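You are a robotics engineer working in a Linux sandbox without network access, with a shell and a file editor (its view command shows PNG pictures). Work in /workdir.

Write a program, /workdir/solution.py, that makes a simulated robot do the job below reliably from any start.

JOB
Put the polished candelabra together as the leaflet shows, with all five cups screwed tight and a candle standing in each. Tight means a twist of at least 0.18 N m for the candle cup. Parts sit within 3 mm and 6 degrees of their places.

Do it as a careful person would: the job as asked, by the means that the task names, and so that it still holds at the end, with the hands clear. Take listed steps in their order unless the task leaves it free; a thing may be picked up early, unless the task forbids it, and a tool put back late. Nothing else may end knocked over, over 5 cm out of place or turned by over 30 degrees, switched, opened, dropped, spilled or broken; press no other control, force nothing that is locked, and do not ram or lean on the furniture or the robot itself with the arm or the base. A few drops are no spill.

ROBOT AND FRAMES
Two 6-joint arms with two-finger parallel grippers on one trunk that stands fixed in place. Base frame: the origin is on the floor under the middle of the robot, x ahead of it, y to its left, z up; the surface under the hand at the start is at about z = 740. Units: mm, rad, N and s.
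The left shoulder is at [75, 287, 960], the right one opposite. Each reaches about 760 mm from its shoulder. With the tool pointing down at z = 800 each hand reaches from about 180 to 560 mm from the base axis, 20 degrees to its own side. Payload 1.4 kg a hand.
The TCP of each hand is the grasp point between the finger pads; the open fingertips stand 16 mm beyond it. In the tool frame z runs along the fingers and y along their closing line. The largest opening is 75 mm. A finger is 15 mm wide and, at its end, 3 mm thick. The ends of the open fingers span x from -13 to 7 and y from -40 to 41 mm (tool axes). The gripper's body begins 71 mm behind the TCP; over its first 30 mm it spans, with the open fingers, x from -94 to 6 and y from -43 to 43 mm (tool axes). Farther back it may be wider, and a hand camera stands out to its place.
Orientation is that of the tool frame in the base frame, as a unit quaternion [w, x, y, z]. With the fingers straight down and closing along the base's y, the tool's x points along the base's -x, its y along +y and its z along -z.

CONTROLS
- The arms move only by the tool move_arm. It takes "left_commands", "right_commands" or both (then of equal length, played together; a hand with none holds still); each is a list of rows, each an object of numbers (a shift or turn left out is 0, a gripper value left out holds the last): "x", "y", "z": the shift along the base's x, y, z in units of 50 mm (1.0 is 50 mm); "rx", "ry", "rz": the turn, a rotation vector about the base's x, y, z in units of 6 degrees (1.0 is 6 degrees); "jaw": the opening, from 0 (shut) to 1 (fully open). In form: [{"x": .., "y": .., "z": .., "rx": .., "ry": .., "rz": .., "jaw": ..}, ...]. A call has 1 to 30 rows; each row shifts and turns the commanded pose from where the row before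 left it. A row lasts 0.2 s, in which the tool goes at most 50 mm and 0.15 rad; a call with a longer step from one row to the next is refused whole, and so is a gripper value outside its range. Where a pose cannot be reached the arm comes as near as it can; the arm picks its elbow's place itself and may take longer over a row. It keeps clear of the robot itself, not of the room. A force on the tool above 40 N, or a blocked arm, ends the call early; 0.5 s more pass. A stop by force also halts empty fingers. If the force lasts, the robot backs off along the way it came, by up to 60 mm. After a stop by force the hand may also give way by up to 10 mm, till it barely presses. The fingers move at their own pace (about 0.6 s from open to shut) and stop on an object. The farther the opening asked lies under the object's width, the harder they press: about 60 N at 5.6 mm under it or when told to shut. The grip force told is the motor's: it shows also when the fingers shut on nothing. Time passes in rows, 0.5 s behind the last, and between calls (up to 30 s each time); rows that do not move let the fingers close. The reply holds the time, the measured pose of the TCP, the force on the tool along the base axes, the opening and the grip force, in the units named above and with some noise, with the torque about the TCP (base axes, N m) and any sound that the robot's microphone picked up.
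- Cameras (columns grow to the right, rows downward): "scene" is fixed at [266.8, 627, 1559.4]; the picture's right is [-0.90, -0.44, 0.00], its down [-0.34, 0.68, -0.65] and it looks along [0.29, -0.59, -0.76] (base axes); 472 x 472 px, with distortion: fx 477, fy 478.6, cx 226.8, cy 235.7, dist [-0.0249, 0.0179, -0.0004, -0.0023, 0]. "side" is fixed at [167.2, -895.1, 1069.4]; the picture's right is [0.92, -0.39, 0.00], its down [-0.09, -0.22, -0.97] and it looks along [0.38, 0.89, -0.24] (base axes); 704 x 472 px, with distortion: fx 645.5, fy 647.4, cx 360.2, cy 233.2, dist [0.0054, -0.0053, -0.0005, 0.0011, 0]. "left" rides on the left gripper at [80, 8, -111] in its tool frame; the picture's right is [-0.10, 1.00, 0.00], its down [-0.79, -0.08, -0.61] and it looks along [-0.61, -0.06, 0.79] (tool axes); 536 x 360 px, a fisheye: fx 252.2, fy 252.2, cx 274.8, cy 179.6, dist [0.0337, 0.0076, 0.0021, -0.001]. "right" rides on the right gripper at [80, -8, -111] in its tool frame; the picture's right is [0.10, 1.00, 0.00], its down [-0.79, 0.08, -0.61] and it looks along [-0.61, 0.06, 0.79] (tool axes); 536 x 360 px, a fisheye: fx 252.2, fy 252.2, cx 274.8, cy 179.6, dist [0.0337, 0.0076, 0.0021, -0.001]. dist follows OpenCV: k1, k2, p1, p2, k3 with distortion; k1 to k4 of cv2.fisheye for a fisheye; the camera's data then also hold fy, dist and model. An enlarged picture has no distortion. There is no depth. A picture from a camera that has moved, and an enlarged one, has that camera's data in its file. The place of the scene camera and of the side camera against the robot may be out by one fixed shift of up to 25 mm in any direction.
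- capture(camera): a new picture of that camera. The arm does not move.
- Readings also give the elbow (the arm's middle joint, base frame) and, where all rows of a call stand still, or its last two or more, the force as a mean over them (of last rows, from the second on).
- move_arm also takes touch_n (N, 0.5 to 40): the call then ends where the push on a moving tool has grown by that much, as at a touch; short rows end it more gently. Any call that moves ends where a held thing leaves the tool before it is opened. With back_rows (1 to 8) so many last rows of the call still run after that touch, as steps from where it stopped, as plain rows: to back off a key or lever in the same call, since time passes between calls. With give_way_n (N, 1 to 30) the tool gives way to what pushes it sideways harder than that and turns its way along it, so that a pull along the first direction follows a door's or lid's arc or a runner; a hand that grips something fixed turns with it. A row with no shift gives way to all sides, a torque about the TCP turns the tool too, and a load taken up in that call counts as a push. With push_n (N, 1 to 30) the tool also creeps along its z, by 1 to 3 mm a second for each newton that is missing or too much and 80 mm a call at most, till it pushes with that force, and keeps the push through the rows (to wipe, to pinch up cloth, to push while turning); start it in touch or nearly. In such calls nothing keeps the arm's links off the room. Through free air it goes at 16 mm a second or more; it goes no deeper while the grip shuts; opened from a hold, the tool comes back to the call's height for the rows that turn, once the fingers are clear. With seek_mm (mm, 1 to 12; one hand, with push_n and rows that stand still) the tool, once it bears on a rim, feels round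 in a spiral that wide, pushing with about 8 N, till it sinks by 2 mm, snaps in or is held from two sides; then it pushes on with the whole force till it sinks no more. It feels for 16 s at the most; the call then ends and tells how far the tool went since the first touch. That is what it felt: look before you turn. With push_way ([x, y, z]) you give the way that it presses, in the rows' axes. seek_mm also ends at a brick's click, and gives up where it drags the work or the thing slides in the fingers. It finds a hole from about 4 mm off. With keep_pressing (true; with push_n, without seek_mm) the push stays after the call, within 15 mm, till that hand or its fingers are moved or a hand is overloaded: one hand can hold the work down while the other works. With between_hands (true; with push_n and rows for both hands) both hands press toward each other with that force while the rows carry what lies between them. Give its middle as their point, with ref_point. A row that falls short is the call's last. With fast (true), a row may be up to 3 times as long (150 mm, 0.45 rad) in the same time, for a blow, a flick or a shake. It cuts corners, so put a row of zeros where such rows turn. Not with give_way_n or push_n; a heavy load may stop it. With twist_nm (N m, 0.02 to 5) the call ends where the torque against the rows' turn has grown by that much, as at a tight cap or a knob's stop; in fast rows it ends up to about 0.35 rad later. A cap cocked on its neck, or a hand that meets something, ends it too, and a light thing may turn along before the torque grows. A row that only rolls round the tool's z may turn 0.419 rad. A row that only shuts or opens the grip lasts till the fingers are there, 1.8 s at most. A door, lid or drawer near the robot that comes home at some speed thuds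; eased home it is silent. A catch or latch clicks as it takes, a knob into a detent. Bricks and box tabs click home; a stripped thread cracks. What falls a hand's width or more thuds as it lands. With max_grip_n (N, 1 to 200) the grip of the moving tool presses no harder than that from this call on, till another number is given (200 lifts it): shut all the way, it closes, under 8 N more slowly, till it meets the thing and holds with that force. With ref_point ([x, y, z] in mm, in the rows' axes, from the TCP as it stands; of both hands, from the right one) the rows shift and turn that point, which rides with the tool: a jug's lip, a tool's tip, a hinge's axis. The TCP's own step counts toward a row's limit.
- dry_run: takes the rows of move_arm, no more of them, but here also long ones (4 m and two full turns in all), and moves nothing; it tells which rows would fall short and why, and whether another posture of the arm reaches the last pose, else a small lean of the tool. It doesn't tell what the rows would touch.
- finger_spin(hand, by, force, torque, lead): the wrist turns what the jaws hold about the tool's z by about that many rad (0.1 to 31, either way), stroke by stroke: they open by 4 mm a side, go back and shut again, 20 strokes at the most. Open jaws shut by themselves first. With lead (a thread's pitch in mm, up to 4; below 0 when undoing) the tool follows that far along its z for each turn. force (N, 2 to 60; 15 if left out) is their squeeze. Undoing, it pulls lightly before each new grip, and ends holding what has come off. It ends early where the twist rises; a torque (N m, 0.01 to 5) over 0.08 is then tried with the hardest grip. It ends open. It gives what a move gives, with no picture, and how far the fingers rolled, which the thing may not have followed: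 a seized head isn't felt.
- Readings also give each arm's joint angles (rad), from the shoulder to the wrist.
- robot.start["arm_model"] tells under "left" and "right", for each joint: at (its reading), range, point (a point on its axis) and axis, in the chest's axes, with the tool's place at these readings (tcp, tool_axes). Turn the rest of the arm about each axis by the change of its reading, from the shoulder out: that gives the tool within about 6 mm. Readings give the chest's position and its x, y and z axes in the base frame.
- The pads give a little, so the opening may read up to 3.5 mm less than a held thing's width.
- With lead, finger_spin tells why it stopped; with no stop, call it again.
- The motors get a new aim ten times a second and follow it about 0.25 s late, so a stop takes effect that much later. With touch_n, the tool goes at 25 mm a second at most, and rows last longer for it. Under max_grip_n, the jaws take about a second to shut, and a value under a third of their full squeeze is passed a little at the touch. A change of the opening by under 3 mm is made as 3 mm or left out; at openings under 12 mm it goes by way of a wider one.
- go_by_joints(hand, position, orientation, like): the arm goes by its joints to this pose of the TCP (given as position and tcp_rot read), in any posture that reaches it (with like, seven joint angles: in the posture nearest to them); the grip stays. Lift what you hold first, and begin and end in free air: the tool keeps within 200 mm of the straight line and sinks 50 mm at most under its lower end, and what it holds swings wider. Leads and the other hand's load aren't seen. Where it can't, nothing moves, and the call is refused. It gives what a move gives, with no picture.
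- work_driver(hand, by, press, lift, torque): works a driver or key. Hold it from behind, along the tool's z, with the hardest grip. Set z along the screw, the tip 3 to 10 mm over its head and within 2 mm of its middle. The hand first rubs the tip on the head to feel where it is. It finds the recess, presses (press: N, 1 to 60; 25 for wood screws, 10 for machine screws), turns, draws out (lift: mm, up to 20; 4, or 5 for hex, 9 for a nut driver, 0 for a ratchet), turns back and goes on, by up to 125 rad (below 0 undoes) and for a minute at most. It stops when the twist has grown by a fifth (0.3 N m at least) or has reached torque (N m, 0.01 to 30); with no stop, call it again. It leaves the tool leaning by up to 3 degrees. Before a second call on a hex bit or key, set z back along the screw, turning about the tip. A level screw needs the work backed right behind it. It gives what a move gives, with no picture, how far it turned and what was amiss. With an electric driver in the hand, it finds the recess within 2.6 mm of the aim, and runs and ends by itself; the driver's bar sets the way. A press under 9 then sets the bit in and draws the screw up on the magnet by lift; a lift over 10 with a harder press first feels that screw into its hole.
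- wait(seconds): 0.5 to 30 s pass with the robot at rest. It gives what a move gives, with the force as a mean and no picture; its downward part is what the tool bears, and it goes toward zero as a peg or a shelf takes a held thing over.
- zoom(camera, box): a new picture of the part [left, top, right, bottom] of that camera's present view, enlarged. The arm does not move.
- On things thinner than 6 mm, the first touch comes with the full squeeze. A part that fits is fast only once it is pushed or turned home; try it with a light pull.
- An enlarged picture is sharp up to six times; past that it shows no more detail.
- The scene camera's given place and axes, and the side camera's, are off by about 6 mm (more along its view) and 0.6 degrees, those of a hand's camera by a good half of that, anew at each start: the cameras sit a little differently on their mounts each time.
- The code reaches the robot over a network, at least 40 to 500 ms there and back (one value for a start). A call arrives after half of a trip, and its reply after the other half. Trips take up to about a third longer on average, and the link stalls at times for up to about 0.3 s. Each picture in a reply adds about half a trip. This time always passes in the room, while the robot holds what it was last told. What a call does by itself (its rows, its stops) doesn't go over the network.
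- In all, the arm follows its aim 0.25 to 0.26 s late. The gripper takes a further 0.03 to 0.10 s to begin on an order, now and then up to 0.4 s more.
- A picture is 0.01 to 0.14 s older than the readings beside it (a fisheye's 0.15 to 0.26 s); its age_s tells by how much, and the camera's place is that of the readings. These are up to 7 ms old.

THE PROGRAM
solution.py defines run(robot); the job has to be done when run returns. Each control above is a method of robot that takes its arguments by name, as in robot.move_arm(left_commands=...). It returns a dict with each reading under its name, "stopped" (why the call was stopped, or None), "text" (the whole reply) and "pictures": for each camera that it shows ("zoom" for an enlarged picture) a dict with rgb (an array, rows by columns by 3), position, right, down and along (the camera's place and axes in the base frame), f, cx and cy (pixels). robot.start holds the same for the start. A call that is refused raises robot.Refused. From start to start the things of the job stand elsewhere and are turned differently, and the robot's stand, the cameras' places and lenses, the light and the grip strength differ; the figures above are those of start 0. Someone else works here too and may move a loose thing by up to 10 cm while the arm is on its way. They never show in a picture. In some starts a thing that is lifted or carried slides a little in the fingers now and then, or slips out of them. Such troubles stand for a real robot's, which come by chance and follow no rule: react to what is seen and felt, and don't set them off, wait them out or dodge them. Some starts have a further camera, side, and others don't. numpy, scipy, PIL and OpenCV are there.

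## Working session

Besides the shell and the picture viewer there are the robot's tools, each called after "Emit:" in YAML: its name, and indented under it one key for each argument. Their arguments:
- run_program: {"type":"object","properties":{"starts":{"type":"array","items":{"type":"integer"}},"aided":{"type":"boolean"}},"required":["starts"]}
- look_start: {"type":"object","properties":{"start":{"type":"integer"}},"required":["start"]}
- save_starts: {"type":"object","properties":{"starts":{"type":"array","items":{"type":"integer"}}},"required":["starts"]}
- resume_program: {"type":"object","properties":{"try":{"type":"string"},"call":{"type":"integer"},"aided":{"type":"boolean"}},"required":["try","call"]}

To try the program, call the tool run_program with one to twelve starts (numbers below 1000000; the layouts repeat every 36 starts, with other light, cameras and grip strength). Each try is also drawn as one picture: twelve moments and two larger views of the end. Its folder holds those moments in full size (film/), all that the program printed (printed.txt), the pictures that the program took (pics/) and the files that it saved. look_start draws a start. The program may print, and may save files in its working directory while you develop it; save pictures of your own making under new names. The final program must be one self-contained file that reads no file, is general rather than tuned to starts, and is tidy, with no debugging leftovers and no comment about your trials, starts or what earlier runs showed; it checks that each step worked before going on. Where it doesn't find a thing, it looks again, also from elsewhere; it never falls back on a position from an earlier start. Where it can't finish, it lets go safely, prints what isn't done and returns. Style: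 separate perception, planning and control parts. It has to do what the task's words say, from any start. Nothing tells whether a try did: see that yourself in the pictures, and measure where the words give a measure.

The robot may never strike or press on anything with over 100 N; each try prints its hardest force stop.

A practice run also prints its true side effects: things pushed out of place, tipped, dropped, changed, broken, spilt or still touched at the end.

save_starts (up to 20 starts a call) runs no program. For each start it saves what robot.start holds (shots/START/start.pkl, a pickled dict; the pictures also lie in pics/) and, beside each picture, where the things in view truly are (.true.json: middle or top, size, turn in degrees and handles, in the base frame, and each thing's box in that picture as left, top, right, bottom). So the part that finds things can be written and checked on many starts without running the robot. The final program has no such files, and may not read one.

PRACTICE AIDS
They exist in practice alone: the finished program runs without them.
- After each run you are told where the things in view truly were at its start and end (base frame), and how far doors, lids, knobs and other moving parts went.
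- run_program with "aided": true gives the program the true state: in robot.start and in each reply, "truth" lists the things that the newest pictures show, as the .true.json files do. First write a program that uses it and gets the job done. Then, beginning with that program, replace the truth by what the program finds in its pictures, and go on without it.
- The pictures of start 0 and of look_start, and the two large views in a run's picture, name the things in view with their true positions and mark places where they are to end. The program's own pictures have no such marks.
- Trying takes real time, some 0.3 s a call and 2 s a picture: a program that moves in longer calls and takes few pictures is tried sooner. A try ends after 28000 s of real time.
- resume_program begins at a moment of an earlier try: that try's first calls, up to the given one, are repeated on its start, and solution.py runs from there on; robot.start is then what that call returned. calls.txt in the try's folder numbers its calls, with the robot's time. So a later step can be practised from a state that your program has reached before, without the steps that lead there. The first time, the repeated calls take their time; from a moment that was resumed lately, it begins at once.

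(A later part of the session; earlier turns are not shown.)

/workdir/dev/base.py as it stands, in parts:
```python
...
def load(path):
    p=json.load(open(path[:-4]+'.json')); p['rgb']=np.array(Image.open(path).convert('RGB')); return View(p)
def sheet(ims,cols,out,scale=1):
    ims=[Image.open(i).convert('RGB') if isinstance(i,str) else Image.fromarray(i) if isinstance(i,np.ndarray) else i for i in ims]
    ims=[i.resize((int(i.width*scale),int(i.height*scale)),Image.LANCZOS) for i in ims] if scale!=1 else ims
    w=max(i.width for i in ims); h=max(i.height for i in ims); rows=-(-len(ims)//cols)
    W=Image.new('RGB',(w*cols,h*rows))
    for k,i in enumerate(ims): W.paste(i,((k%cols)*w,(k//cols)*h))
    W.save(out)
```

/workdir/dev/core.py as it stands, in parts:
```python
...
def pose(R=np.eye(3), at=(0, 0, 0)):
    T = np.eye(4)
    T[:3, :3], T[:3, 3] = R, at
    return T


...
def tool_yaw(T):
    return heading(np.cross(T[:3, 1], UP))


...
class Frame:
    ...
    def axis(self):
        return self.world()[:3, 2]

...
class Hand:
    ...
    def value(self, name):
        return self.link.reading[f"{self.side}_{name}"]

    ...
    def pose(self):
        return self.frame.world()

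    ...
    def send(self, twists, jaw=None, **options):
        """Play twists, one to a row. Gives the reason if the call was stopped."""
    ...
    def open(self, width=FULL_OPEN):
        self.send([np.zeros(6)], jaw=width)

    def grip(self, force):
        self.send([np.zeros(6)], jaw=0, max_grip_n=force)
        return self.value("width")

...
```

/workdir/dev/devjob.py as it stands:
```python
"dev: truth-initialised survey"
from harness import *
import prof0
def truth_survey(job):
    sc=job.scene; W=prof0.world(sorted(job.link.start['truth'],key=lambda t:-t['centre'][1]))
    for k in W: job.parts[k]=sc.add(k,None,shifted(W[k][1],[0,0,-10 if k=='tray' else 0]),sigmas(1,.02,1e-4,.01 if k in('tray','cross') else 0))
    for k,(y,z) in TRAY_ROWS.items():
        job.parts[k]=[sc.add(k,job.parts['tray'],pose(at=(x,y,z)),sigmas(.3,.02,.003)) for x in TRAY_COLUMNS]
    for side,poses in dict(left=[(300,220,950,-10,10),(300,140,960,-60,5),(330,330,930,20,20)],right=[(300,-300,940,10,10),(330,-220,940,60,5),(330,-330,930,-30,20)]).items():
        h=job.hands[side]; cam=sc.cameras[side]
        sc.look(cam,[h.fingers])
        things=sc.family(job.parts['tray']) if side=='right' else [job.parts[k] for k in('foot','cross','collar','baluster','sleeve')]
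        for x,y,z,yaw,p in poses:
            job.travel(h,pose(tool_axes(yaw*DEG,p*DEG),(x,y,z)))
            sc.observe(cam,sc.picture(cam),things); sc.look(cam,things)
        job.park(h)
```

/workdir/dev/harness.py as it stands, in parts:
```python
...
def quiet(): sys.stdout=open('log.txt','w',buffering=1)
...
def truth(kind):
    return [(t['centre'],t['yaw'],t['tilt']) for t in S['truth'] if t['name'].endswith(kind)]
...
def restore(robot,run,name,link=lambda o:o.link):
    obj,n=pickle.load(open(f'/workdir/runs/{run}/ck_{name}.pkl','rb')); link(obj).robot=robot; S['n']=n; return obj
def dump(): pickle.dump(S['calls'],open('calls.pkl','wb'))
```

```bash
cd /workdir && ls runs | tail -3; cat $(ls -d runs/* | tail -1)/log.txt
```

```text
012_start0
013_start0
014_start0
cup right [15.   39.72 58.62]
   [393] fit cup f=1489 score 0.77 n=527 chi=0.5 d=[ 0.02  0.01 -0.24] [-0. -0.  0.]  0.1s
   [397] fit cup f=1518 score 0.75 n=515 chi=4.0 d=[0.14 1.16 0.18] [ 0.1 -0.  -0. ]  0.1s
settle 0.23443545548119682
width 26.8 23.5 in hand [ 4.32 -0.13 30.71]
   [401] fit cup f=1451 score 0.77 n=368 chi=1.9 d=[0.51 0.34 0.66] [ 0.1 -0.1  0. ]  0.1s
in hand [ 3.54 -0.04 30.26] axis [-0.  0.  1.] width 26.8
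   [403] fit cup f=1489 score 0.82 n=369 chi=0.7 d=[-0.1  -0.12  0.21] [ 0. -0. -0.]  0.0s
in hand [ 3.59 -0.03 30.08] axis [-0.   -0.01  1.  ] width 26.8
   [404] fit foot+9 f=412 score 0.74 n=627 chi=2.6 d=[-1.05 -0.22 -0.57] [-0.   0.1  0. ]  0.1s
   [406] fit foot+10 f=886 score 0.41 n=741 chi=3.2 d=[-0.01  0.36  0.41] [-0. -0. -0.]  0.2s
   [407] fit cup+10 f=2651 score 0.68 n=1162 chi=2.4 d=[0.19 0.83 0.16] [-0.1  0.  -0. ]  0.2s
   [408] fit cup+10 f=3652 score 0.59 n=804 chi=1.4 d=[-0.03 -0.21 -0.03] [ 0. -0.  0.]  0.2s
doubt [0.11 0.15 0.12]
settle 0.28847464561159636
[(-125, 7, -0.2), (-115, 7, -0.03), (-105, 7, 0.15), (-95, 7, 0.33), (-85, 7, 0.44), (-75, 7, 0.49), (-65, 7, 0.54), (-55, 7, 0.59), (-45, 7, 0.63), (-35, 7, 0.65), (-25, 7, 0.66), (-15, 7, 0.66), (-5, 7, 0.67), (5, 7, 0.67), (15, 7, 0.66), (25, 7, 0.66), (35, 7, 0.66), (45, 7, 0.64), (55, 7, 0.6), (65, 7, 0.55), (75, 7, 0.5), (85, 7, 0.45), (95, 7, 0.39), (105, 7, 0.26), (115, 7, 0.08), (125, 7, -0.1)]
down [ 1.06  0.13 11.5 ] yaw 58 [1.5, 3.1, 0.4] [-0.02, 0.03, 0.01] 26.8 [([282.0, 3.0, 912.0], -49.0, 0)] (-94.0, 0) [([282.0, 3.0, 816.0], -135.0, 0)]
down [0.88 0.1  9.99] yaw 58 [2.4, 2.7, 0.2] [0.01, 0.03, 0.01] 26.8 [([282.0, 3.0, 911.0], -49.0, 0)] (-94.0, 0) [([282.0, 3.0, 816.0], -135.0, 0)]
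down [ 0.62 -0.05  8.5 ] yaw 58 [0.6, 1.0, 0.1] [-0.04, 0.06, -0.02] 26.8 [([282.0, 3.0, 909.0], -49.0, 0)] (-94.0, 0) [([282.0, 3.0, 816.0], -135.0, 0)]
down [0.4  0.19 6.27] yaw 59 [1.8, 1.0, 1.1] [-0.02, 0.02, -0.03] 26.8 [([282.0, 3.0, 907.0], -49.0, 0)] (-94.0, 0) [([282.0, 3.0, 816.0], -135.0, 0)]
down [ 0.32 -0.04  4.79] yaw 59 [1.6, 2.6, 0.0] [-0.01, 0.02, 0.03] 26.8 [([282.0, 3.0, 906.0], -49.0, 0)] (-94.0, 0) [([282.0, 3.0, 816.0], -135.0, 0)]
down [ 0.41 -0.18  3.01] yaw 58 [0.4, 0.1, 2.3] [-0.07, 0.05, 0.0] 26.8 [([282.0, 3.0, 904.0], -48.0, 0)] (-94.0, 0) [([282.0, 3.0, 816.0], -135.0, 0)]
turned [-0.37  0.09  2.37] yaw -55 [-2.8, -5.2, -2.0] [0.14, -0.06, 0.04] 26.8 [([282.0, 3.0, 904.0], -161.0, 0)] (-94.0, 0) [([282.0, 3.0, 816.0], -135.0, 0)]
   [421] fit cup+10 f=1372 score 0.73 n=870 chi=1.4 d=[ 0.51 -0.6   0.05] [-0.  -0.1  0. ]  0.2s
back [ 0.1  -0.01  2.88] yaw 168 [0.1, 0.6, 0.8] [0.0, 0.08, -0.02] 37.8 [([282.0, 3.0, 904.0], -161.0, 0)] (-94.0, 0) [([282.0, 3.0, 816.0], -135.0, 0)]
== checkpoint s0 after call 424 clock 447.4
turned [ 0.1  -0.01  2.88] yaw -55 [-2.3, -4.3, 0.2] [-0.04, 0.13, 0.11] 27.5 [([282.0, 3.0, 903.0], -25.0, 0)] (-94.0, 0) [([282.0, 3.0, 816.0], -135.0, 0)]
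   [429] fit cup+10 f=1434 score 0.72 n=886 chi=2.2 d=[ 0.48 -0.74 -0.57] [-0.2  0.   0. ]  0.3s
back [ 0.15 -0.01  2.28] yaw 168 [-4.0, -4.1, -2.1] [0.08, 0.02, -0.04] 37.5 [([282.0, 3.0, 903.0], -25.0, 0)] (-94.0, 0) [([282.0, 3.0, 816.0], -135.0, 0)]
== checkpoint s1 after call 430 clock 467.5
turned [ 0.15 -0.01  2.28] yaw -56 [-3.7, -5.0, 0.4] [0.32, -0.21, 0.09] 26.8 [([282.0, 3.0, 902.0], 110.0, 0)] (-94.0, 0) [([282.0, 3.0, 816.0], -135.0, 0)]
   [435] fit cup+10 f=1434 score 0.72 n=886 chi=1.6 d=[ 0.17 -0.36 -0.35] [ 0.   0.1 -0. ]  0.2s
back [ 0.18 -0.01  1.7 ] yaw 168 [-3.0, -2.9, -0.4] [0.04, -0.04, -0.01] 37.8 [([282.0, 3.0, 902.0], 110.0, 0)] (-94.0, 0) [([282.0, 3.0, 816.0], -135.0, 0)]
== checkpoint s2 after call 440 clock 489.9
turned [ 0.18 -0.01  1.7 ] yaw -56 [-2.6, -2.8, 0.0] [0.01, 0.01, 0.07] 27.5 [([282.0, 3.0, 902.0], -114.0, 0)] (-94.0, 0) [([282.0, 3.0, 816.0], -135.0, 0)]
   [446] fit cup+10 f=1442 score 0.73 n=964 chi=1.6 d=[-0.5   0.15 -0.56] [ 0.  -0.1  0. ]  0.3s
back [ 0.19 -0.02  1.14] yaw 168 [1.5, 1.0, 0.5] [-0.01, 0.03, -0.05] 38.5 [([282.0, 3.0, 902.0], -114.0, 0)] (-94.0, 0) [([282.0, 3.0, 816.0], -135.0, 0)]
== checkpoint s3 after call 449 clock 511.5
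turned [ 0.19 -0.02  1.14] yaw -56 [-2.5, -4.8, 0.0] [0.21, -0.13, 0.07] 26.8 [([282.0, 3.0, 901.0], 20.0, 0)] (-94.0, 0) [([282.0, 3.0, 816.0], -135.0, 0)]
   [454] fit cup+10 f=1434 score 0.70 n=976 chi=1.8 d=[ 0.02 -0.45 -1.03] [ 0.   0.1 -0. ]  0.4s
back [ 0.19 -0.02  0.44] yaw 168 [-2.5, -3.0, -1.3] [0.02, -0.03, -0.01] 37.8 [([282.0, 3.0, 901.0], 20.0, 0)] (-94.0, 0) [([282.0, 3.0, 816.0], -135.0, 0)]
== checkpoint s4 after call 456 clock 532.4
   [457] move_arm STOPPED: stopped in row 13 (right hand): the torque grew by the amount asked; the commanded pose is now the measured one
turned [ 0.19 -0.02  0.44] yaw 85 [-3.6, -2.0, -3.4] [0.03, -0.29, -0.13] 26.8 [([282.0, 3.0, 901.0], -50.0, 0)] (-94.0, 0) [([282.0, 3.0, 816.0], -135.0, 0)]
== checkpoint stop after call 457 clock 538.2
step [ 0.19 -0.02  0.44] yaw 85 [4.1, 4.2, 1.2] [0.01, -0.09, 0.16] 26.8 [([282.0, 3.0, 901.0], -50.0, 0)] (-94.0, 0) [([282.0, 3.0, 816.0], -135.0, 0)]
step [ 0.19 -0.02  0.44] yaw 83 [3.7, 2.8, 2.2] [0.01, 0.02, 0.27] 26.8 [([282.0, 3.0, 901.0], -52.0, 0)] (-94.0, 0) [([282.0, 3.0, 816.0], -135.0, 0)]
step [ 0.19 -0.02  0.44] yaw 82 [3.6, 1.8, 2.6] [-0.02, 0.07, 0.28] 26.8 [([282.0, 3.0, 901.0], -53.0, 0)] (-94.0, 0) [([282.0, 3.0, 816.0], -135.0, 0)]
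step [ 0.19 -0.02  0.44] yaw 80 [0.4, -1.4, -0.4] [0.04, 0.09, 0.22] 26.8 [([282.0, 3.0, 901.0], -54.0, 0)] (-94.0, 0) [([282.0, 3.0, 816.0], -135.0, 0)]
step [ 0.19 -0.02  0.44] yaw 79 [1.2, 0.9, -0.9] [0.0, 0.04, 0.27] 26.8 [([282.0, 3.0, 901.0], -56.0, 0)] (-94.0, 0) [([282.0, 3.0, 816.0], -135.0, 0)]
step [ 0.19 -0.02  0.44] yaw 77 [1.5, 1.7, 1.2] [0.06, 0.09, 0.3] 26.8 [([282.0, 3.0, 901.0], -57.0, 0)] (-94.0, 0) [([282.0, 3.0, 816.0], -135.0, 0)]
step [ 0.19 -0.02  0.44] yaw 75 [0.1, 0.1, 0.2] [0.05, 0.07, 0.27] 26.8 [([282.0, 3.0, 901.0], -59.0, 0)] (-94.0, 0) [([282.0, 3.0, 816.0], -135.0, 0)]
step [ 0.19 -0.02  0.44] yaw 74 [2.0, 1.0, 0.1] [0.03, 0.07, 0.29] 26.8 [([282.0, 3.0, 901.0], -60.0, 0)] (-94.0, 0) [([282.0, 3.0, 816.0], -135.0, 0)]
step [ 0.19 -0.02  0.44] yaw 72 [-2.7, -3.1, -1.3] [0.12, -0.02, 0.28] 26.8 [([282.0, 3.0, 901.0], -62.0, 0)] (-94.0, 0) [([282.0, 3.0, 816.0], -135.0, 0)]
step [ 0.19 -0.02  0.44] yaw 70 [0.7, 0.5, 0.4] [0.02, 0.11, 0.3] 26.8 [([282.0, 3.0, 901.0], -63.0, 0)] (-94.0, 0) [([282.0, 3.0, 816.0], -135.0, 0)]
step [ 0.19 -0.02  0.44] yaw 69 [3.2, 2.4, 4.4] [-0.03, 0.17, 0.32] 27.0 [([282.0, 3.0, 901.0], -65.0, 0)] (-94.0, 0) [([282.0, 3.0, 816.0], -135.0, 0)]
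step [ 0.19 -0.02  0.44] yaw 67 [0.0, -0.9, -0.1] [0.06, 0.14, 0.32] 27.0 [([282.0, 3.0, 901.0], -66.0, 0)] (-94.0, 0) [([282.0, 3.0, 816.0], -135.0, 0)]
step [ 0.19 -0.02  0.44] yaw 65 [0.1, -0.9, -0.6] [0.07, 0.15, 0.37] 27.0 [([282.0, 3.0, 901.0], -68.0, 0)] (-94.0, 0) [([282.0, 3.0, 816.0], -136.0, 0)]
step [ 0.19 -0.02  0.44] yaw 64 [0.0, -1.1, 3.2] [-0.02, 0.09, 0.43] 27.0 [([282.0, 3.0, 901.0], -69.0, 0)] (-94.0, 0) [([282.0, 3.0, 816.0], -136.0, 0)]
```

```bash
cd /workdir && cat > solution.py <<'E'
import sys; sys.path.insert(0,'/workdir/dev')
from devjob import *
def run(robot):
    quiet()
    job=restore(robot,'014_start0','stop')
    hand=job.hands['right']
    def show(tag):
        print(tag,'yaw %.1f'%np.degrees(tool_yaw(hand.pose())),hand.value("wrist_force"),hand.value('torque'),hand.value('width'),truth('cup'),truth('cross')[0][1:],truth('foot'))
    try:
        for k in range(16):
            hand.send([np.r_[0,0,0,0,0,-0.08]]); show('step')
        for k in range(20):
            hand.send([np.r_[0,0,0,0,0,0.06]]); show('undo')
        hand.send([np.r_[0,0,-2,0,0,0]]*4); show('press')
        hand.grip(60)
        for k in range(22):
            hand.send([np.r_[0,0,0,0,0,-0.1]]); show('hard')
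    finally: dump()
E
```

```text
(no output)
```

Emit:
resume_program:
  try: "014_start0"
  call: 457
  aided: true

```text
start 0: the program ran to its end; ended at 587 s after 60 calls; force stops 0; side effects: cand cup0 is still touched; picture: runs/015_start0/film.png
truly, at the start (base frame, mm): candelabra foot middle [560.0, 41.0, 816.0], turned -106.0 degrees; brass collar middle [337.0, 119.0, 750.0], turned -128.0 degrees; brass baluster middle [418.0, 253.0, 761.0], turned -80.0 degrees; brass sleeve middle [361.0, 270.0, 757.0], turned -60.0 degrees; brass arm cross middle [573.0, 294.0, 765.0], turned -63.0 degrees; drip pan middle [428.0, -130.0, 762.0], turned -68.0 degrees; red candle middle [498.0, -101.0, 793.0], turned -68.0 degrees; drip pan middle [453.0, -190.0, 762.0], turned -68.0 degrees; red candle middle [522.0, -162.0, 793.0], turned -68.0 degrees; drip pan middle [478.0, -250.0, 762.0], turned -68.0 degrees; red candle middle [547.0, -222.0, 793.0], turned -68.0 degrees; drip pan middle [502.0, -310.0, 762.0], turned -68.0 degrees; red candle middle [572.0, -282.0, 793.0], turned -68.0 degrees; drip pan middle [527.0, -370.0, 762.0], turned -68.0 degrees; red candle middle [597.0, -342.0, 793.0], turned -68.0 degrees; candle cup middle [359.0, -158.0, 768.0], turned -68.0 degrees
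truly, at the end (base frame, mm): candelabra foot middle [266.0, 4.0, 816.0], turned -165.0 degrees; brass collar middle [265.0, 4.0, 772.0], turned -87.0 degrees; brass baluster middle [265.0, 5.0, 803.0], turned -16.0 degrees; brass sleeve middle [265.0, 4.0, 863.0], turned -138.0 degrees; brass arm cross middle [265.0, 5.0, 830.0], turned -124.0 degrees; drip pan middle [266.0, 4.0, 884.0], turned -118.0 degrees; red candle middle [498.0, -101.0, 793.0], turned -68.0 degrees; drip pan middle [218.0, -66.0, 846.0], turned -117.0 degrees; red candle middle [522.0, -161.0, 793.0], turned -68.0 degrees; drip pan middle [195.0, 51.0, 846.0], turned -148.0 degrees; red candle middle [547.0, -222.0, 793.0], turned -68.0 degrees; drip pan middle [312.0, 75.0, 846.0], turned -106.0 degrees; red candle middle [572.0, -282.0, 793.0], turned -68.0 degrees; drip pan middle [335.0, -43.0, 846.0], turned 7.0 degrees; red candle middle [597.0, -342.0, 793.0], turned -68.0 degrees; candle cup middle [266.0, 4.0, 901.0], turned -122.0 degrees
```

```bash
cd /workdir && cat $(ls -d runs/* | tail -1)/log.txt
```

```text
step yaw 82.3 [2.3, 2.3, 2.4] [-0.03, -0.03, 0.17] 26.8 [([282.0, 3.0, 901.0], -53.0, 0)] (-94.0, 0) [([282.0, 3.0, 816.0], -135.0, 0)]
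step yaw 77.9 [2.0, 0.7, -0.1] [-0.11, 0.1, 0.19] 26.8 [([282.0, 3.0, 901.0], -57.0, 0)] (-94.0, 0) [([282.0, 3.0, 816.0], -135.0, 0)]
step yaw 73.5 [1.3, 2.2, 2.0] [0.02, 0.13, 0.33] 26.8 [([282.0, 3.0, 901.0], -61.0, 0)] (-94.0, 0) [([282.0, 3.0, 816.0], -135.0, 0)]
step yaw 69.4 [3.9, 3.3, 2.5] [0.03, 0.17, 0.38] 26.8 [([282.0, 3.0, 901.0], -64.0, 0)] (-94.0, 0) [([282.0, 3.0, 816.0], -135.0, 0)]
step yaw 65.0 [4.8, 2.8, 1.0] [0.01, 0.21, 0.38] 27.0 [([282.0, 3.0, 901.0], -68.0, 0)] (-94.0, 0) [([282.0, 3.0, 816.0], -135.0, 0)]
step yaw 60.6 [4.2, 5.2, 1.4] [-0.01, 0.22, 0.47] 27.0 [([282.0, 3.0, 901.0], -72.0, 0)] (-94.0, 0) [([282.0, 3.0, 816.0], -135.0, 0)]
step yaw 55.6 [0.8, 1.8, -0.1] [0.15, 0.1, 0.24] 27.2 [([282.0, 3.0, 901.0], -72.0, 0)] (-94.0, 0) [([282.0, 3.0, 816.0], -135.0, 0)]
step yaw 50.8 [-3.4, -5.5, -2.6] [0.12, 0.08, 0.25] 27.5 [([282.0, 3.0, 901.0], -72.0, 0)] (-94.0, 0) [([282.0, 3.0, 816.0], -135.0, 0)]
step yaw 45.8 [3.3, 1.3, 0.1] [0.1, 0.32, 0.26] 27.5 [([282.0, 3.0, 901.0], -72.0, 0)] (-94.0, 0) [([282.0, 3.0, 816.0], -135.0, 0)]
step yaw 40.7 [-0.9, -3.4, -2.9] [0.31, 0.31, 0.19] 27.5 [([282.0, 3.0, 901.0], -72.0, 0)] (-94.0, 0) [([282.0, 3.0, 816.0], -135.0, 0)]
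step yaw 35.5 [-2.6, -3.4, -4.3] [0.27, 0.15, 0.05] 27.0 [([282.0, 3.0, 901.0], -72.0, 0)] (-94.0, 0) [([282.0, 3.0, 816.0], -136.0, 0)]
step yaw 31.8 [-2.0, -3.0, -2.9] [0.22, 0.18, 0.27] 27.0 [([282.0, 3.0, 901.0], -72.0, 0)] (-94.0, 0) [([282.0, 3.0, 816.0], -136.0, 0)]
step yaw 28.2 [-0.6, -1.2, -1.3] [0.19, 0.15, 0.35] 27.2 [([282.0, 3.0, 901.0], -72.0, 0)] (-94.0, 0) [([282.0, 3.0, 816.0], -136.0, 0)]
step yaw 23.2 [-2.5, -5.2, -3.6] [0.41, 0.22, 0.35] 27.5 [([282.0, 3.0, 901.0], -72.0, 0)] (-94.0, 0) [([282.0, 3.0, 816.0], -136.0, 0)]
step yaw 18.3 [-2.9, -5.4, -3.1] [0.38, 0.31, 0.27] 27.8 [([282.0, 3.0, 901.0], -72.0, 0)] (-94.0, 0) [([282.0, 3.0, 816.0], -136.0, 0)]
step yaw 13.3 [-2.3, -4.8, -3.3] [0.54, 0.24, 0.22] 27.8 [([282.0, 3.0, 901.0], -72.0, 0)] (-94.0, 0) [([282.0, 3.0, 816.0], -136.0, 0)]
undo yaw 14.0 [1.2, 3.6, 1.0] [0.37, 0.05, -0.15] 27.8 [([282.0, 3.0, 901.0], -72.0, 0)] (-94.0, 0) [([282.0, 3.0, 816.0], -136.0, 0)]
undo yaw 17.4 [-0.9, 1.2, 1.5] [0.22, -0.01, -0.21] 27.8 [([282.0, 3.0, 901.0], -72.0, 0)] (-94.0, 0) [([282.0, 3.0, 816.0], -136.0, 0)]
undo yaw 21.0 [-0.4, 2.4, -0.1] [0.32, 0.04, -0.2] 27.5 [([282.0, 3.0, 901.0], -72.0, 0)] (-94.0, 0) [([282.0, 3.0, 816.0], -136.0, 0)]
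undo yaw 24.5 [1.5, 3.6, 0.9] [0.31, 0.07, -0.11] 27.5 [([282.0, 3.0, 901.0], -72.0, 0)] (-94.0, 0) [([282.0, 3.0, 816.0], -136.0, 0)]
undo yaw 28.4 [-1.3, -0.7, -2.0] [0.26, 0.0, -0.04] 27.2 [([282.0, 3.0, 901.0], -72.0, 0)] (-94.0, 0) [([282.0, 3.0, 816.0], -136.0, 0)]
undo yaw 31.4 [0.7, 2.5, -0.8] [0.36, 0.07, -0.13] 27.0 [([282.0, 3.0, 901.0], -72.0, 0)] (-94.0, 0) [([282.0, 3.0, 816.0], -136.0, 0)]
undo yaw 34.2 [2.6, 4.2, 0.3] [0.24, 0.08, -0.27] 27.0 [([282.0, 3.0, 901.0], -72.0, 0)] (-94.0, 0) [([282.0, 3.0, 816.0], -136.0, 0)]
undo yaw 37.2 [-0.7, -1.0, -4.9] [0.24, 0.06, -0.32] 27.2 [([282.0, 3.0, 901.0], -72.0, 0)] (-94.0, 0) [([282.0, 3.0, 816.0], -136.0, 0)]
undo yaw 41.0 [0.0, 0.3, -3.8] [0.21, 0.08, -0.33] 27.5 [([282.0, 3.0, 901.0], -72.0, 0)] (-94.0, 0) [([282.0, 3.0, 816.0], -135.0, 0)]
undo yaw 44.5 [-2.7, -1.1, -4.7] [0.24, 0.08, -0.35] 27.5 [([282.0, 3.0, 901.0], -72.0, 0)] (-94.0, 0) [([282.0, 3.0, 816.0], -135.0, 0)]
undo yaw 48.3 [0.8, 3.5, -0.6] [0.14, 0.05, -0.27] 27.5 [([282.0, 3.0, 901.0], -72.0, 0)] (-94.0, 0) [([282.0, 3.0, 816.0], -135.0, 0)]
undo yaw 51.6 [2.2, 5.0, 0.9] [0.14, 0.08, -0.21] 27.5 [([282.0, 3.0, 901.0], -71.0, 0)] (-94.0, 0) [([282.0, 3.0, 816.0], -135.0, 0)]
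undo yaw 55.5 [-2.7, -1.4, -3.7] [0.19, 0.01, -0.17] 27.2 [([282.0, 3.0, 901.0], -71.0, 0)] (-94.0, 0) [([282.0, 3.0, 816.0], -135.0, 0)]
undo yaw 59.7 [-0.7, 0.4, -2.2] [0.1, 0.02, -0.03] 27.0 [([282.0, 3.0, 901.0], -71.0, 0)] (-94.0, 0) [([282.0, 3.0, 816.0], -135.0, 0)]
undo yaw 62.5 [-0.4, 3.8, -2.8] [0.08, -0.05, -0.22] 26.8 [([282.0, 3.0, 901.0], -71.0, 0)] (-94.0, 0) [([282.0, 3.0, 816.0], -135.0, 0)]
undo yaw 65.4 [2.0, 7.2, 1.1] [-0.02, 0.07, -0.38] 26.8 [([282.0, 3.0, 901.0], -71.0, 0)] (-94.0, 0) [([282.0, 3.0, 816.0], -135.0, 0)]
undo yaw 68.4 [-3.9, -0.3, -3.2] [0.0, -0.1, -0.34] 26.8 [([282.0, 3.0, 901.0], -69.0, 0)] (-94.0, 0) [([282.0, 3.0, 816.0], -135.0, 0)]
undo yaw 72.3 [-3.8, -2.6, -4.5] [0.14, -0.18, -0.34] 26.8 [([282.0, 3.0, 901.0], -66.0, 0)] (-94.0, 0) [([282.0, 3.0, 816.0], -135.0, 0)]
undo yaw 76.0 [-4.7, -1.2, -3.9] [0.06, -0.18, -0.34] 26.8 [([282.0, 3.0, 901.0], -62.0, 0)] (-94.0, 0) [([282.0, 3.0, 816.0], -135.0, 0)]
undo yaw 79.6 [0.3, 5.3, 1.3] [-0.09, -0.06, -0.22] 27.0 [([282.0, 2.0, 901.0], -59.0, 0)] (-94.0, 0) [([282.0, 2.0, 816.0], -135.0, 0)]
press yaw 79.5 [-0.7, 2.9, 13.7] [-0.27, -0.02, -0.21] 26.8 [([282.0, 2.0, 901.0], -58.0, 0)] (-94.0, 0) [([282.0, 2.0, 816.0], -135.0, 0)]
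hard yaw 77.1 [-2.3, -2.2, 11.7] [-0.04, -0.19, 0.22] 26.5 [([282.0, 3.0, 901.0], -60.0, 0)] (-94.0, 0) [([282.0, 2.0, 816.0], -135.0, 0)]
hard yaw 71.6 [0.3, -0.3, 13.5] [-0.09, 0.0, 0.31] 26.2 [([282.0, 3.0, 901.0], -65.0, 0)] (-94.0, 0) [([282.0, 2.0, 816.0], -135.0, 0)]
hard yaw 66.2 [-1.8, -4.2, 10.9] [0.02, 0.21, 0.41] 26.2 [([282.0, 3.0, 901.0], -69.0, 0)] (-94.0, 0) [([282.0, 3.0, 816.0], -135.0, 0)]
hard yaw 60.9 [1.0, -1.2, 11.5] [-0.03, 0.38, 0.55] 26.2 [([282.0, 3.0, 901.0], -74.0, 0)] (-94.0, 0) [([282.0, 3.0, 816.0], -135.0, 0)]
hard yaw 55.4 [1.9, 1.1, 12.4] [-0.15, 0.42, 0.52] 26.2 [([282.0, 3.0, 901.0], -79.0, 0)] (-94.0, 0) [([282.0, 2.0, 816.0], -135.0, 0)]
hard yaw 50.3 [2.6, 0.1, 14.5] [-0.05, 0.5, 0.61] 26.5 [([282.0, 3.0, 901.0], -83.0, 0)] (-94.0, 0) [([282.0, 3.0, 816.0], -135.0, 0)]
hard yaw 44.9 [0.0, -2.2, 10.5] [0.05, 0.51, 0.74] 26.5 [([282.0, 2.0, 901.0], -87.0, 0)] (-94.0, 0) [([282.0, 2.0, 816.0], -135.0, 0)]
   [503] TRUTH collar moved [282.0, 2.0, 772.0] [278.0, 1.0, 772.0] tilt 0
hard yaw 38.9 [2.2, -0.3, 13.1] [-0.11, 0.55, 0.57] 26.5 [([279.0, 1.0, 901.0], -92.0, 0)] (-99.0, 0) [([279.0, 1.0, 816.0], -140.0, 0)]
   [504] TRUTH foot moved [279.0, 1.0, 816.0] [275.0, 0.0, 816.0] tilt 0
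   [504] TRUTH cup moved [279.0, 1.0, 901.0] [275.0, 0.0, 901.0] tilt 0
hard yaw 33.0 [0.0, -3.3, 12.3] [0.33, 0.55, 0.75] 26.5 [([275.0, 0.0, 901.0], -98.0, 0)] (-104.0, 0) [([275.0, 0.0, 816.0], -145.0, 0)]
   [505] TRUTH baluster moved [275.0, 0.0, 803.0] [271.0, 1.0, 803.0] tilt 0
   [505] TRUTH cross moved [275.0, 0.0, 830.0] [271.0, 1.0, 830.0] tilt 0
hard yaw 27.4 [-1.5, -4.7, 10.4] [0.34, 0.45, 0.64] 26.5 [([272.0, 1.0, 901.0], -103.0, 0)] (-109.0, 0) [([272.0, 1.0, 816.0], -150.0, 0)]
hard yaw 22.2 [-2.4, -5.5, 11.4] [0.3, 0.44, 0.76] 26.8 [([272.0, 1.0, 901.0], -107.0, 0)] (-109.0, 0) [([272.0, 1.0, 816.0], -151.0, 0)]
hard yaw 16.5 [-2.1, -5.2, 8.2] [0.58, 0.32, 0.72] 26.8 [([269.0, 2.0, 901.0], -112.0, 0)] (-114.0, 0) [([269.0, 2.0, 816.0], -155.0, 0)]
hard yaw 10.6 [-2.7, -5.1, 8.0] [0.63, 0.38, 0.71] 26.8 [([267.0, 3.0, 901.0], -117.0, 0)] (-119.0, 0) [([267.0, 3.0, 816.0], -161.0, 0)]
hard yaw 4.7 [-1.3, 0.1, 13.2] [0.43, 0.36, 0.56] 26.8 [([266.0, 4.0, 901.0], -122.0, 0)] (-124.0, 0) [([266.0, 4.0, 816.0], -166.0, 0)]
hard yaw -2.1 [-2.9, -1.5, 10.3] [-0.04, 0.2, 0.32] 26.8 [([266.0, 4.0, 901.0], -123.0, 0)] (-125.0, 0) [([266.0, 4.0, 816.0], -166.0, 0)]
hard yaw -8.6 [-1.4, 0.4, 8.9] [0.31, 0.14, 0.31] 26.0 [([266.0, 4.0, 901.0], -123.0, 0)] (-125.0, 0) [([266.0, 4.0, 816.0], -166.0, 0)]
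hard yaw -13.8 [-1.5, -2.1, 8.8] [0.21, 0.14, 0.41] 26.0 [([266.0, 4.0, 901.0], -123.0, 0)] (-125.0, 0) [([266.0, 4.0, 816.0], -166.0, 0)]
hard yaw -22.4 [-0.8, -0.5, 5.7] [0.05, 0.12, -0.21] 24.5 [([266.0, 4.0, 901.0], -123.0, 0)] (-125.0, 0) [([266.0, 4.0, 816.0], -166.0, 0)]
hard yaw -27.0 [-1.8, -4.6, 4.4] [0.15, 0.05, 0.01] 23.2 [([266.0, 4.0, 901.0], -123.0, 0)] (-125.0, 0) [([266.0, 4.0, 816.0], -166.0, 0)]
hard yaw -32.9 [-2.4, -4.5, 4.9] [0.15, 0.05, 0.03] 22.2 [([266.0, 4.0, 901.0], -123.0, 0)] (-125.0, 0) [([266.0, 4.0, 816.0], -166.0, 0)]
   [516] move_arm STOPPED: stopped in row 1 (right hand): the held thing left the tool; the commanded pose is now the measured one
hard yaw -38.5 [0.0, -1.4, -0.7] [-0.04, -0.02, 0.02] 0.0 [([266.0, 4.0, 901.0], -122.0, 0)] (-124.0, 0) [([266.0, 4.0, 816.0], -165.0, 0)]
hard yaw -43.9 [-0.9, -4.0, -1.8] [-0.01, 0.01, 0.06] 0.0 [([266.0, 4.0, 901.0], -122.0, 0)] (-124.0, 0) [([266.0, 4.0, 816.0], -165.0, 0)]
```

```bash
cd /workdir
for r in 013 014 015; do ls -l --time-style=full-iso runs/${r}*/solution.py runs/${r}*/film.png | cut -c30-; done
python3 - <<'E'
import sys; sys.path.insert(0,'/workdir/dev')
from base import sheet
from PIL import Image
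import pickle
ims=[]
for n in range(0,18,1):
    s=pickle.load(open(f'/workdir/shots/{n}/start.pkl','rb'))
    ims.append(Image.fromarray(s['pictures']['scene']['rgb']).crop((0,0,330,380)))
sheet(ims,6,'/tmp/a.png')
E
```

```text
58 1970-01-01 00:00:00.000000000 +0000 runs/013_start0/film.png
05 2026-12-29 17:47:05.594269569 +0000 runs/013_start0/solution.py
743 1970-01-01 00:00:00.000000000 +0000 runs/014_start0/film.png
405 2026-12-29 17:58:19.257902340 +0000 runs/014_start0/solution.py
100 1970-01-01 00:00:00.000000000 +0000 runs/015_start0/film.png
742 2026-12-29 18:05:26.273928075 +0000 runs/015_start0/solution.py
```

View /tmp/a.png

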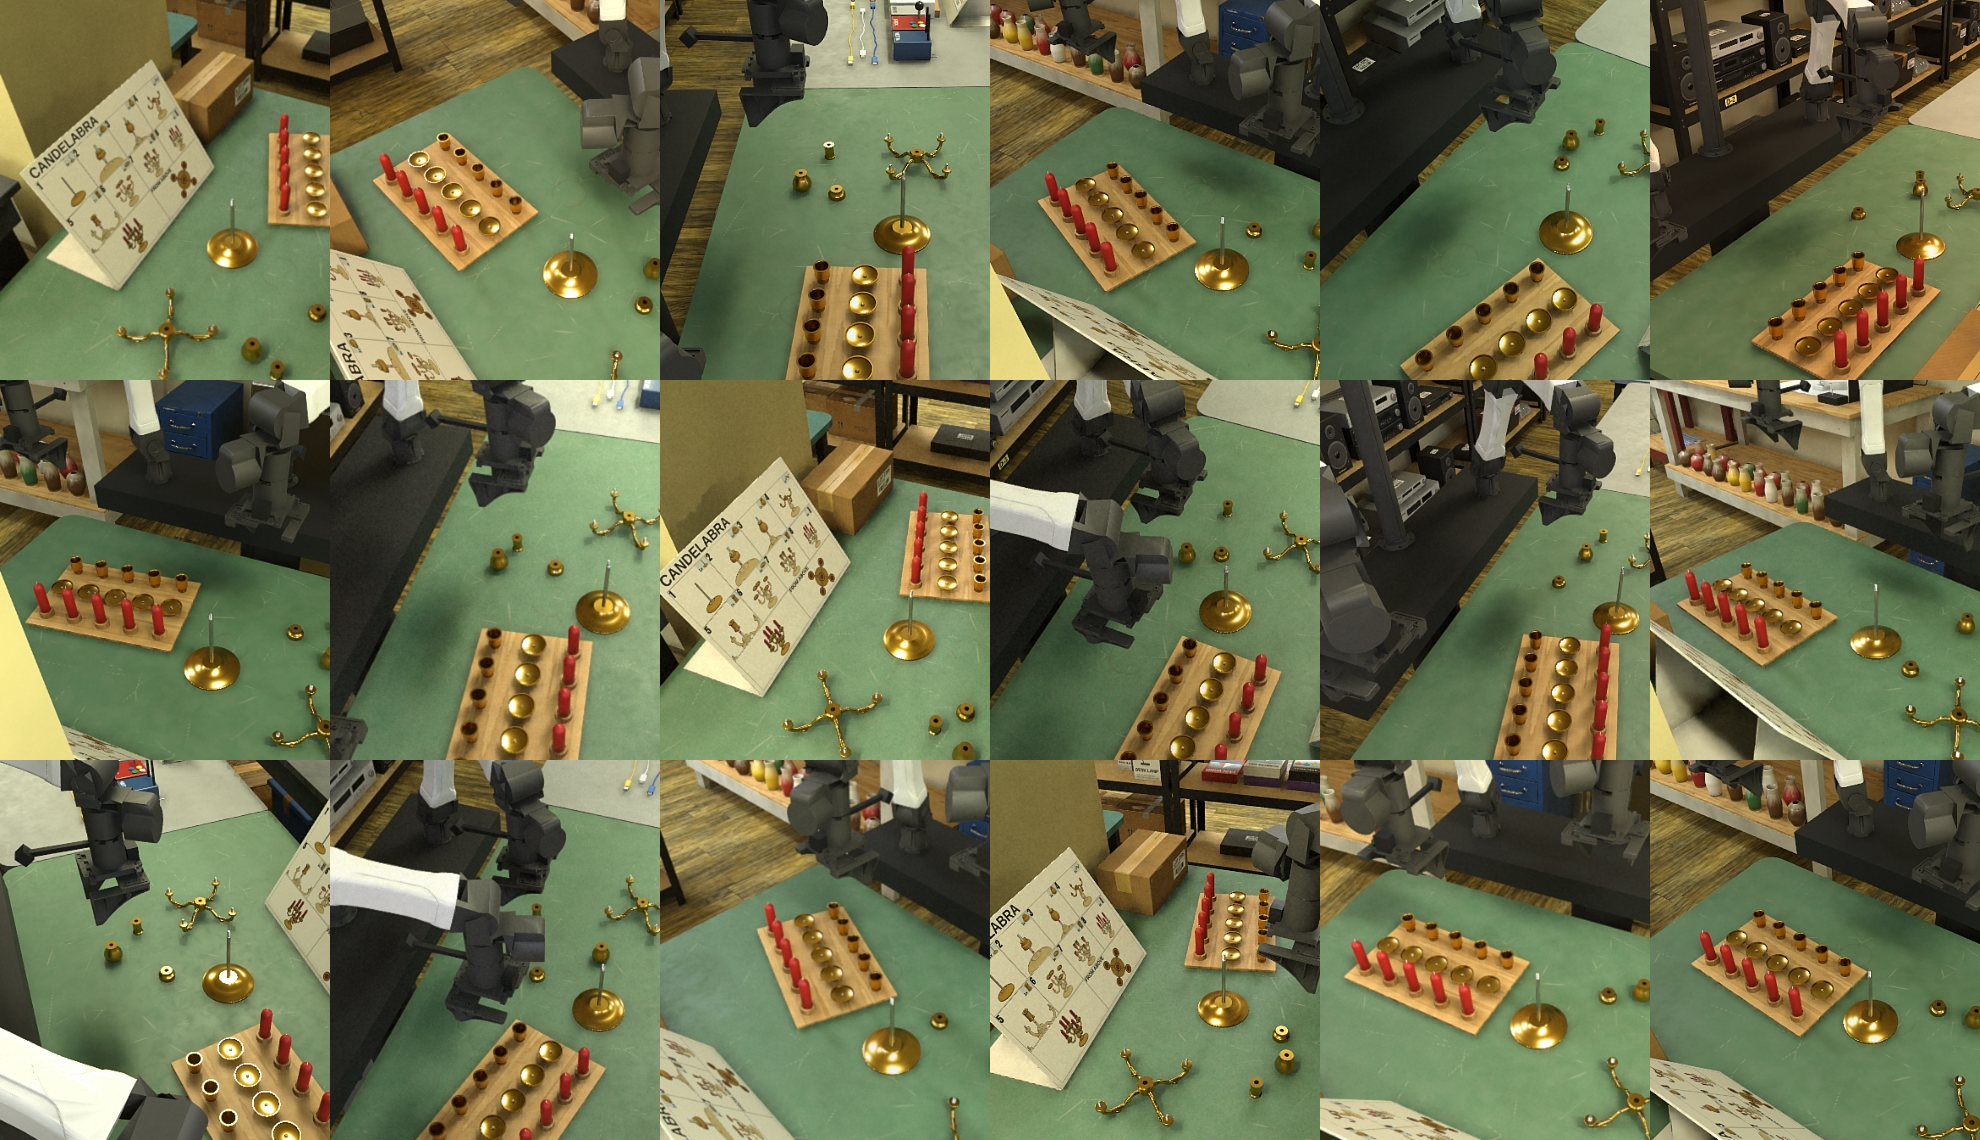

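```bash
cd /workdir && ls runs; ls runs/001*/ runs/001*/pics runs/002*/pics | head -60
```

```text
002_start0
003_start0
004_start0
005_start0
005_start12
005_start2
005_start7
006_start0
007_start0
007_start3
008_start3
009_start0
010_start0
011_start0
012_start0
013_start0
014_start0
015_start0
runs/002_start0/pics:
000_left.json
000_left.png
000_right.json
000_right.png
000_scene.json
000_scene.png
000_side.json
000_side.png
001_zoom.json
001_zoom.png
002_zoom.json
002_zoom.png
003_zoom.json
003_zoom.png
004_zoom.json
004_zoom.png
005_zoom.json
005_zoom.png
006_zoom.json
006_zoom.png
007_zoom.json
007_zoom.pngls: cannot access 'runs/001*/': No such file or directory
ls: cannot access 'runs/001*/pics': No such file or directory
```

```bash
cd /workdir && cat runs/002_start0/calls.txt | head -30; python3 - <<'E'
import sys; sys.path.insert(0,'/workdir/dev')
from base import sheet
from PIL import Image
import glob
fs=sorted(glob.glob('/workdir/runs/002_start0/pics/*zoom.png'))[:9]
sheet([Image.open(f) for f in fs],3,'/tmp/a.png')
E
```

```text
1 0.1 s zoom
2 0.2 s zoom
3 0.3 s zoom
4 0.4 s zoom
5 0.5 s zoom
6 0.6 s zoom
7 0.7 s zoom
```

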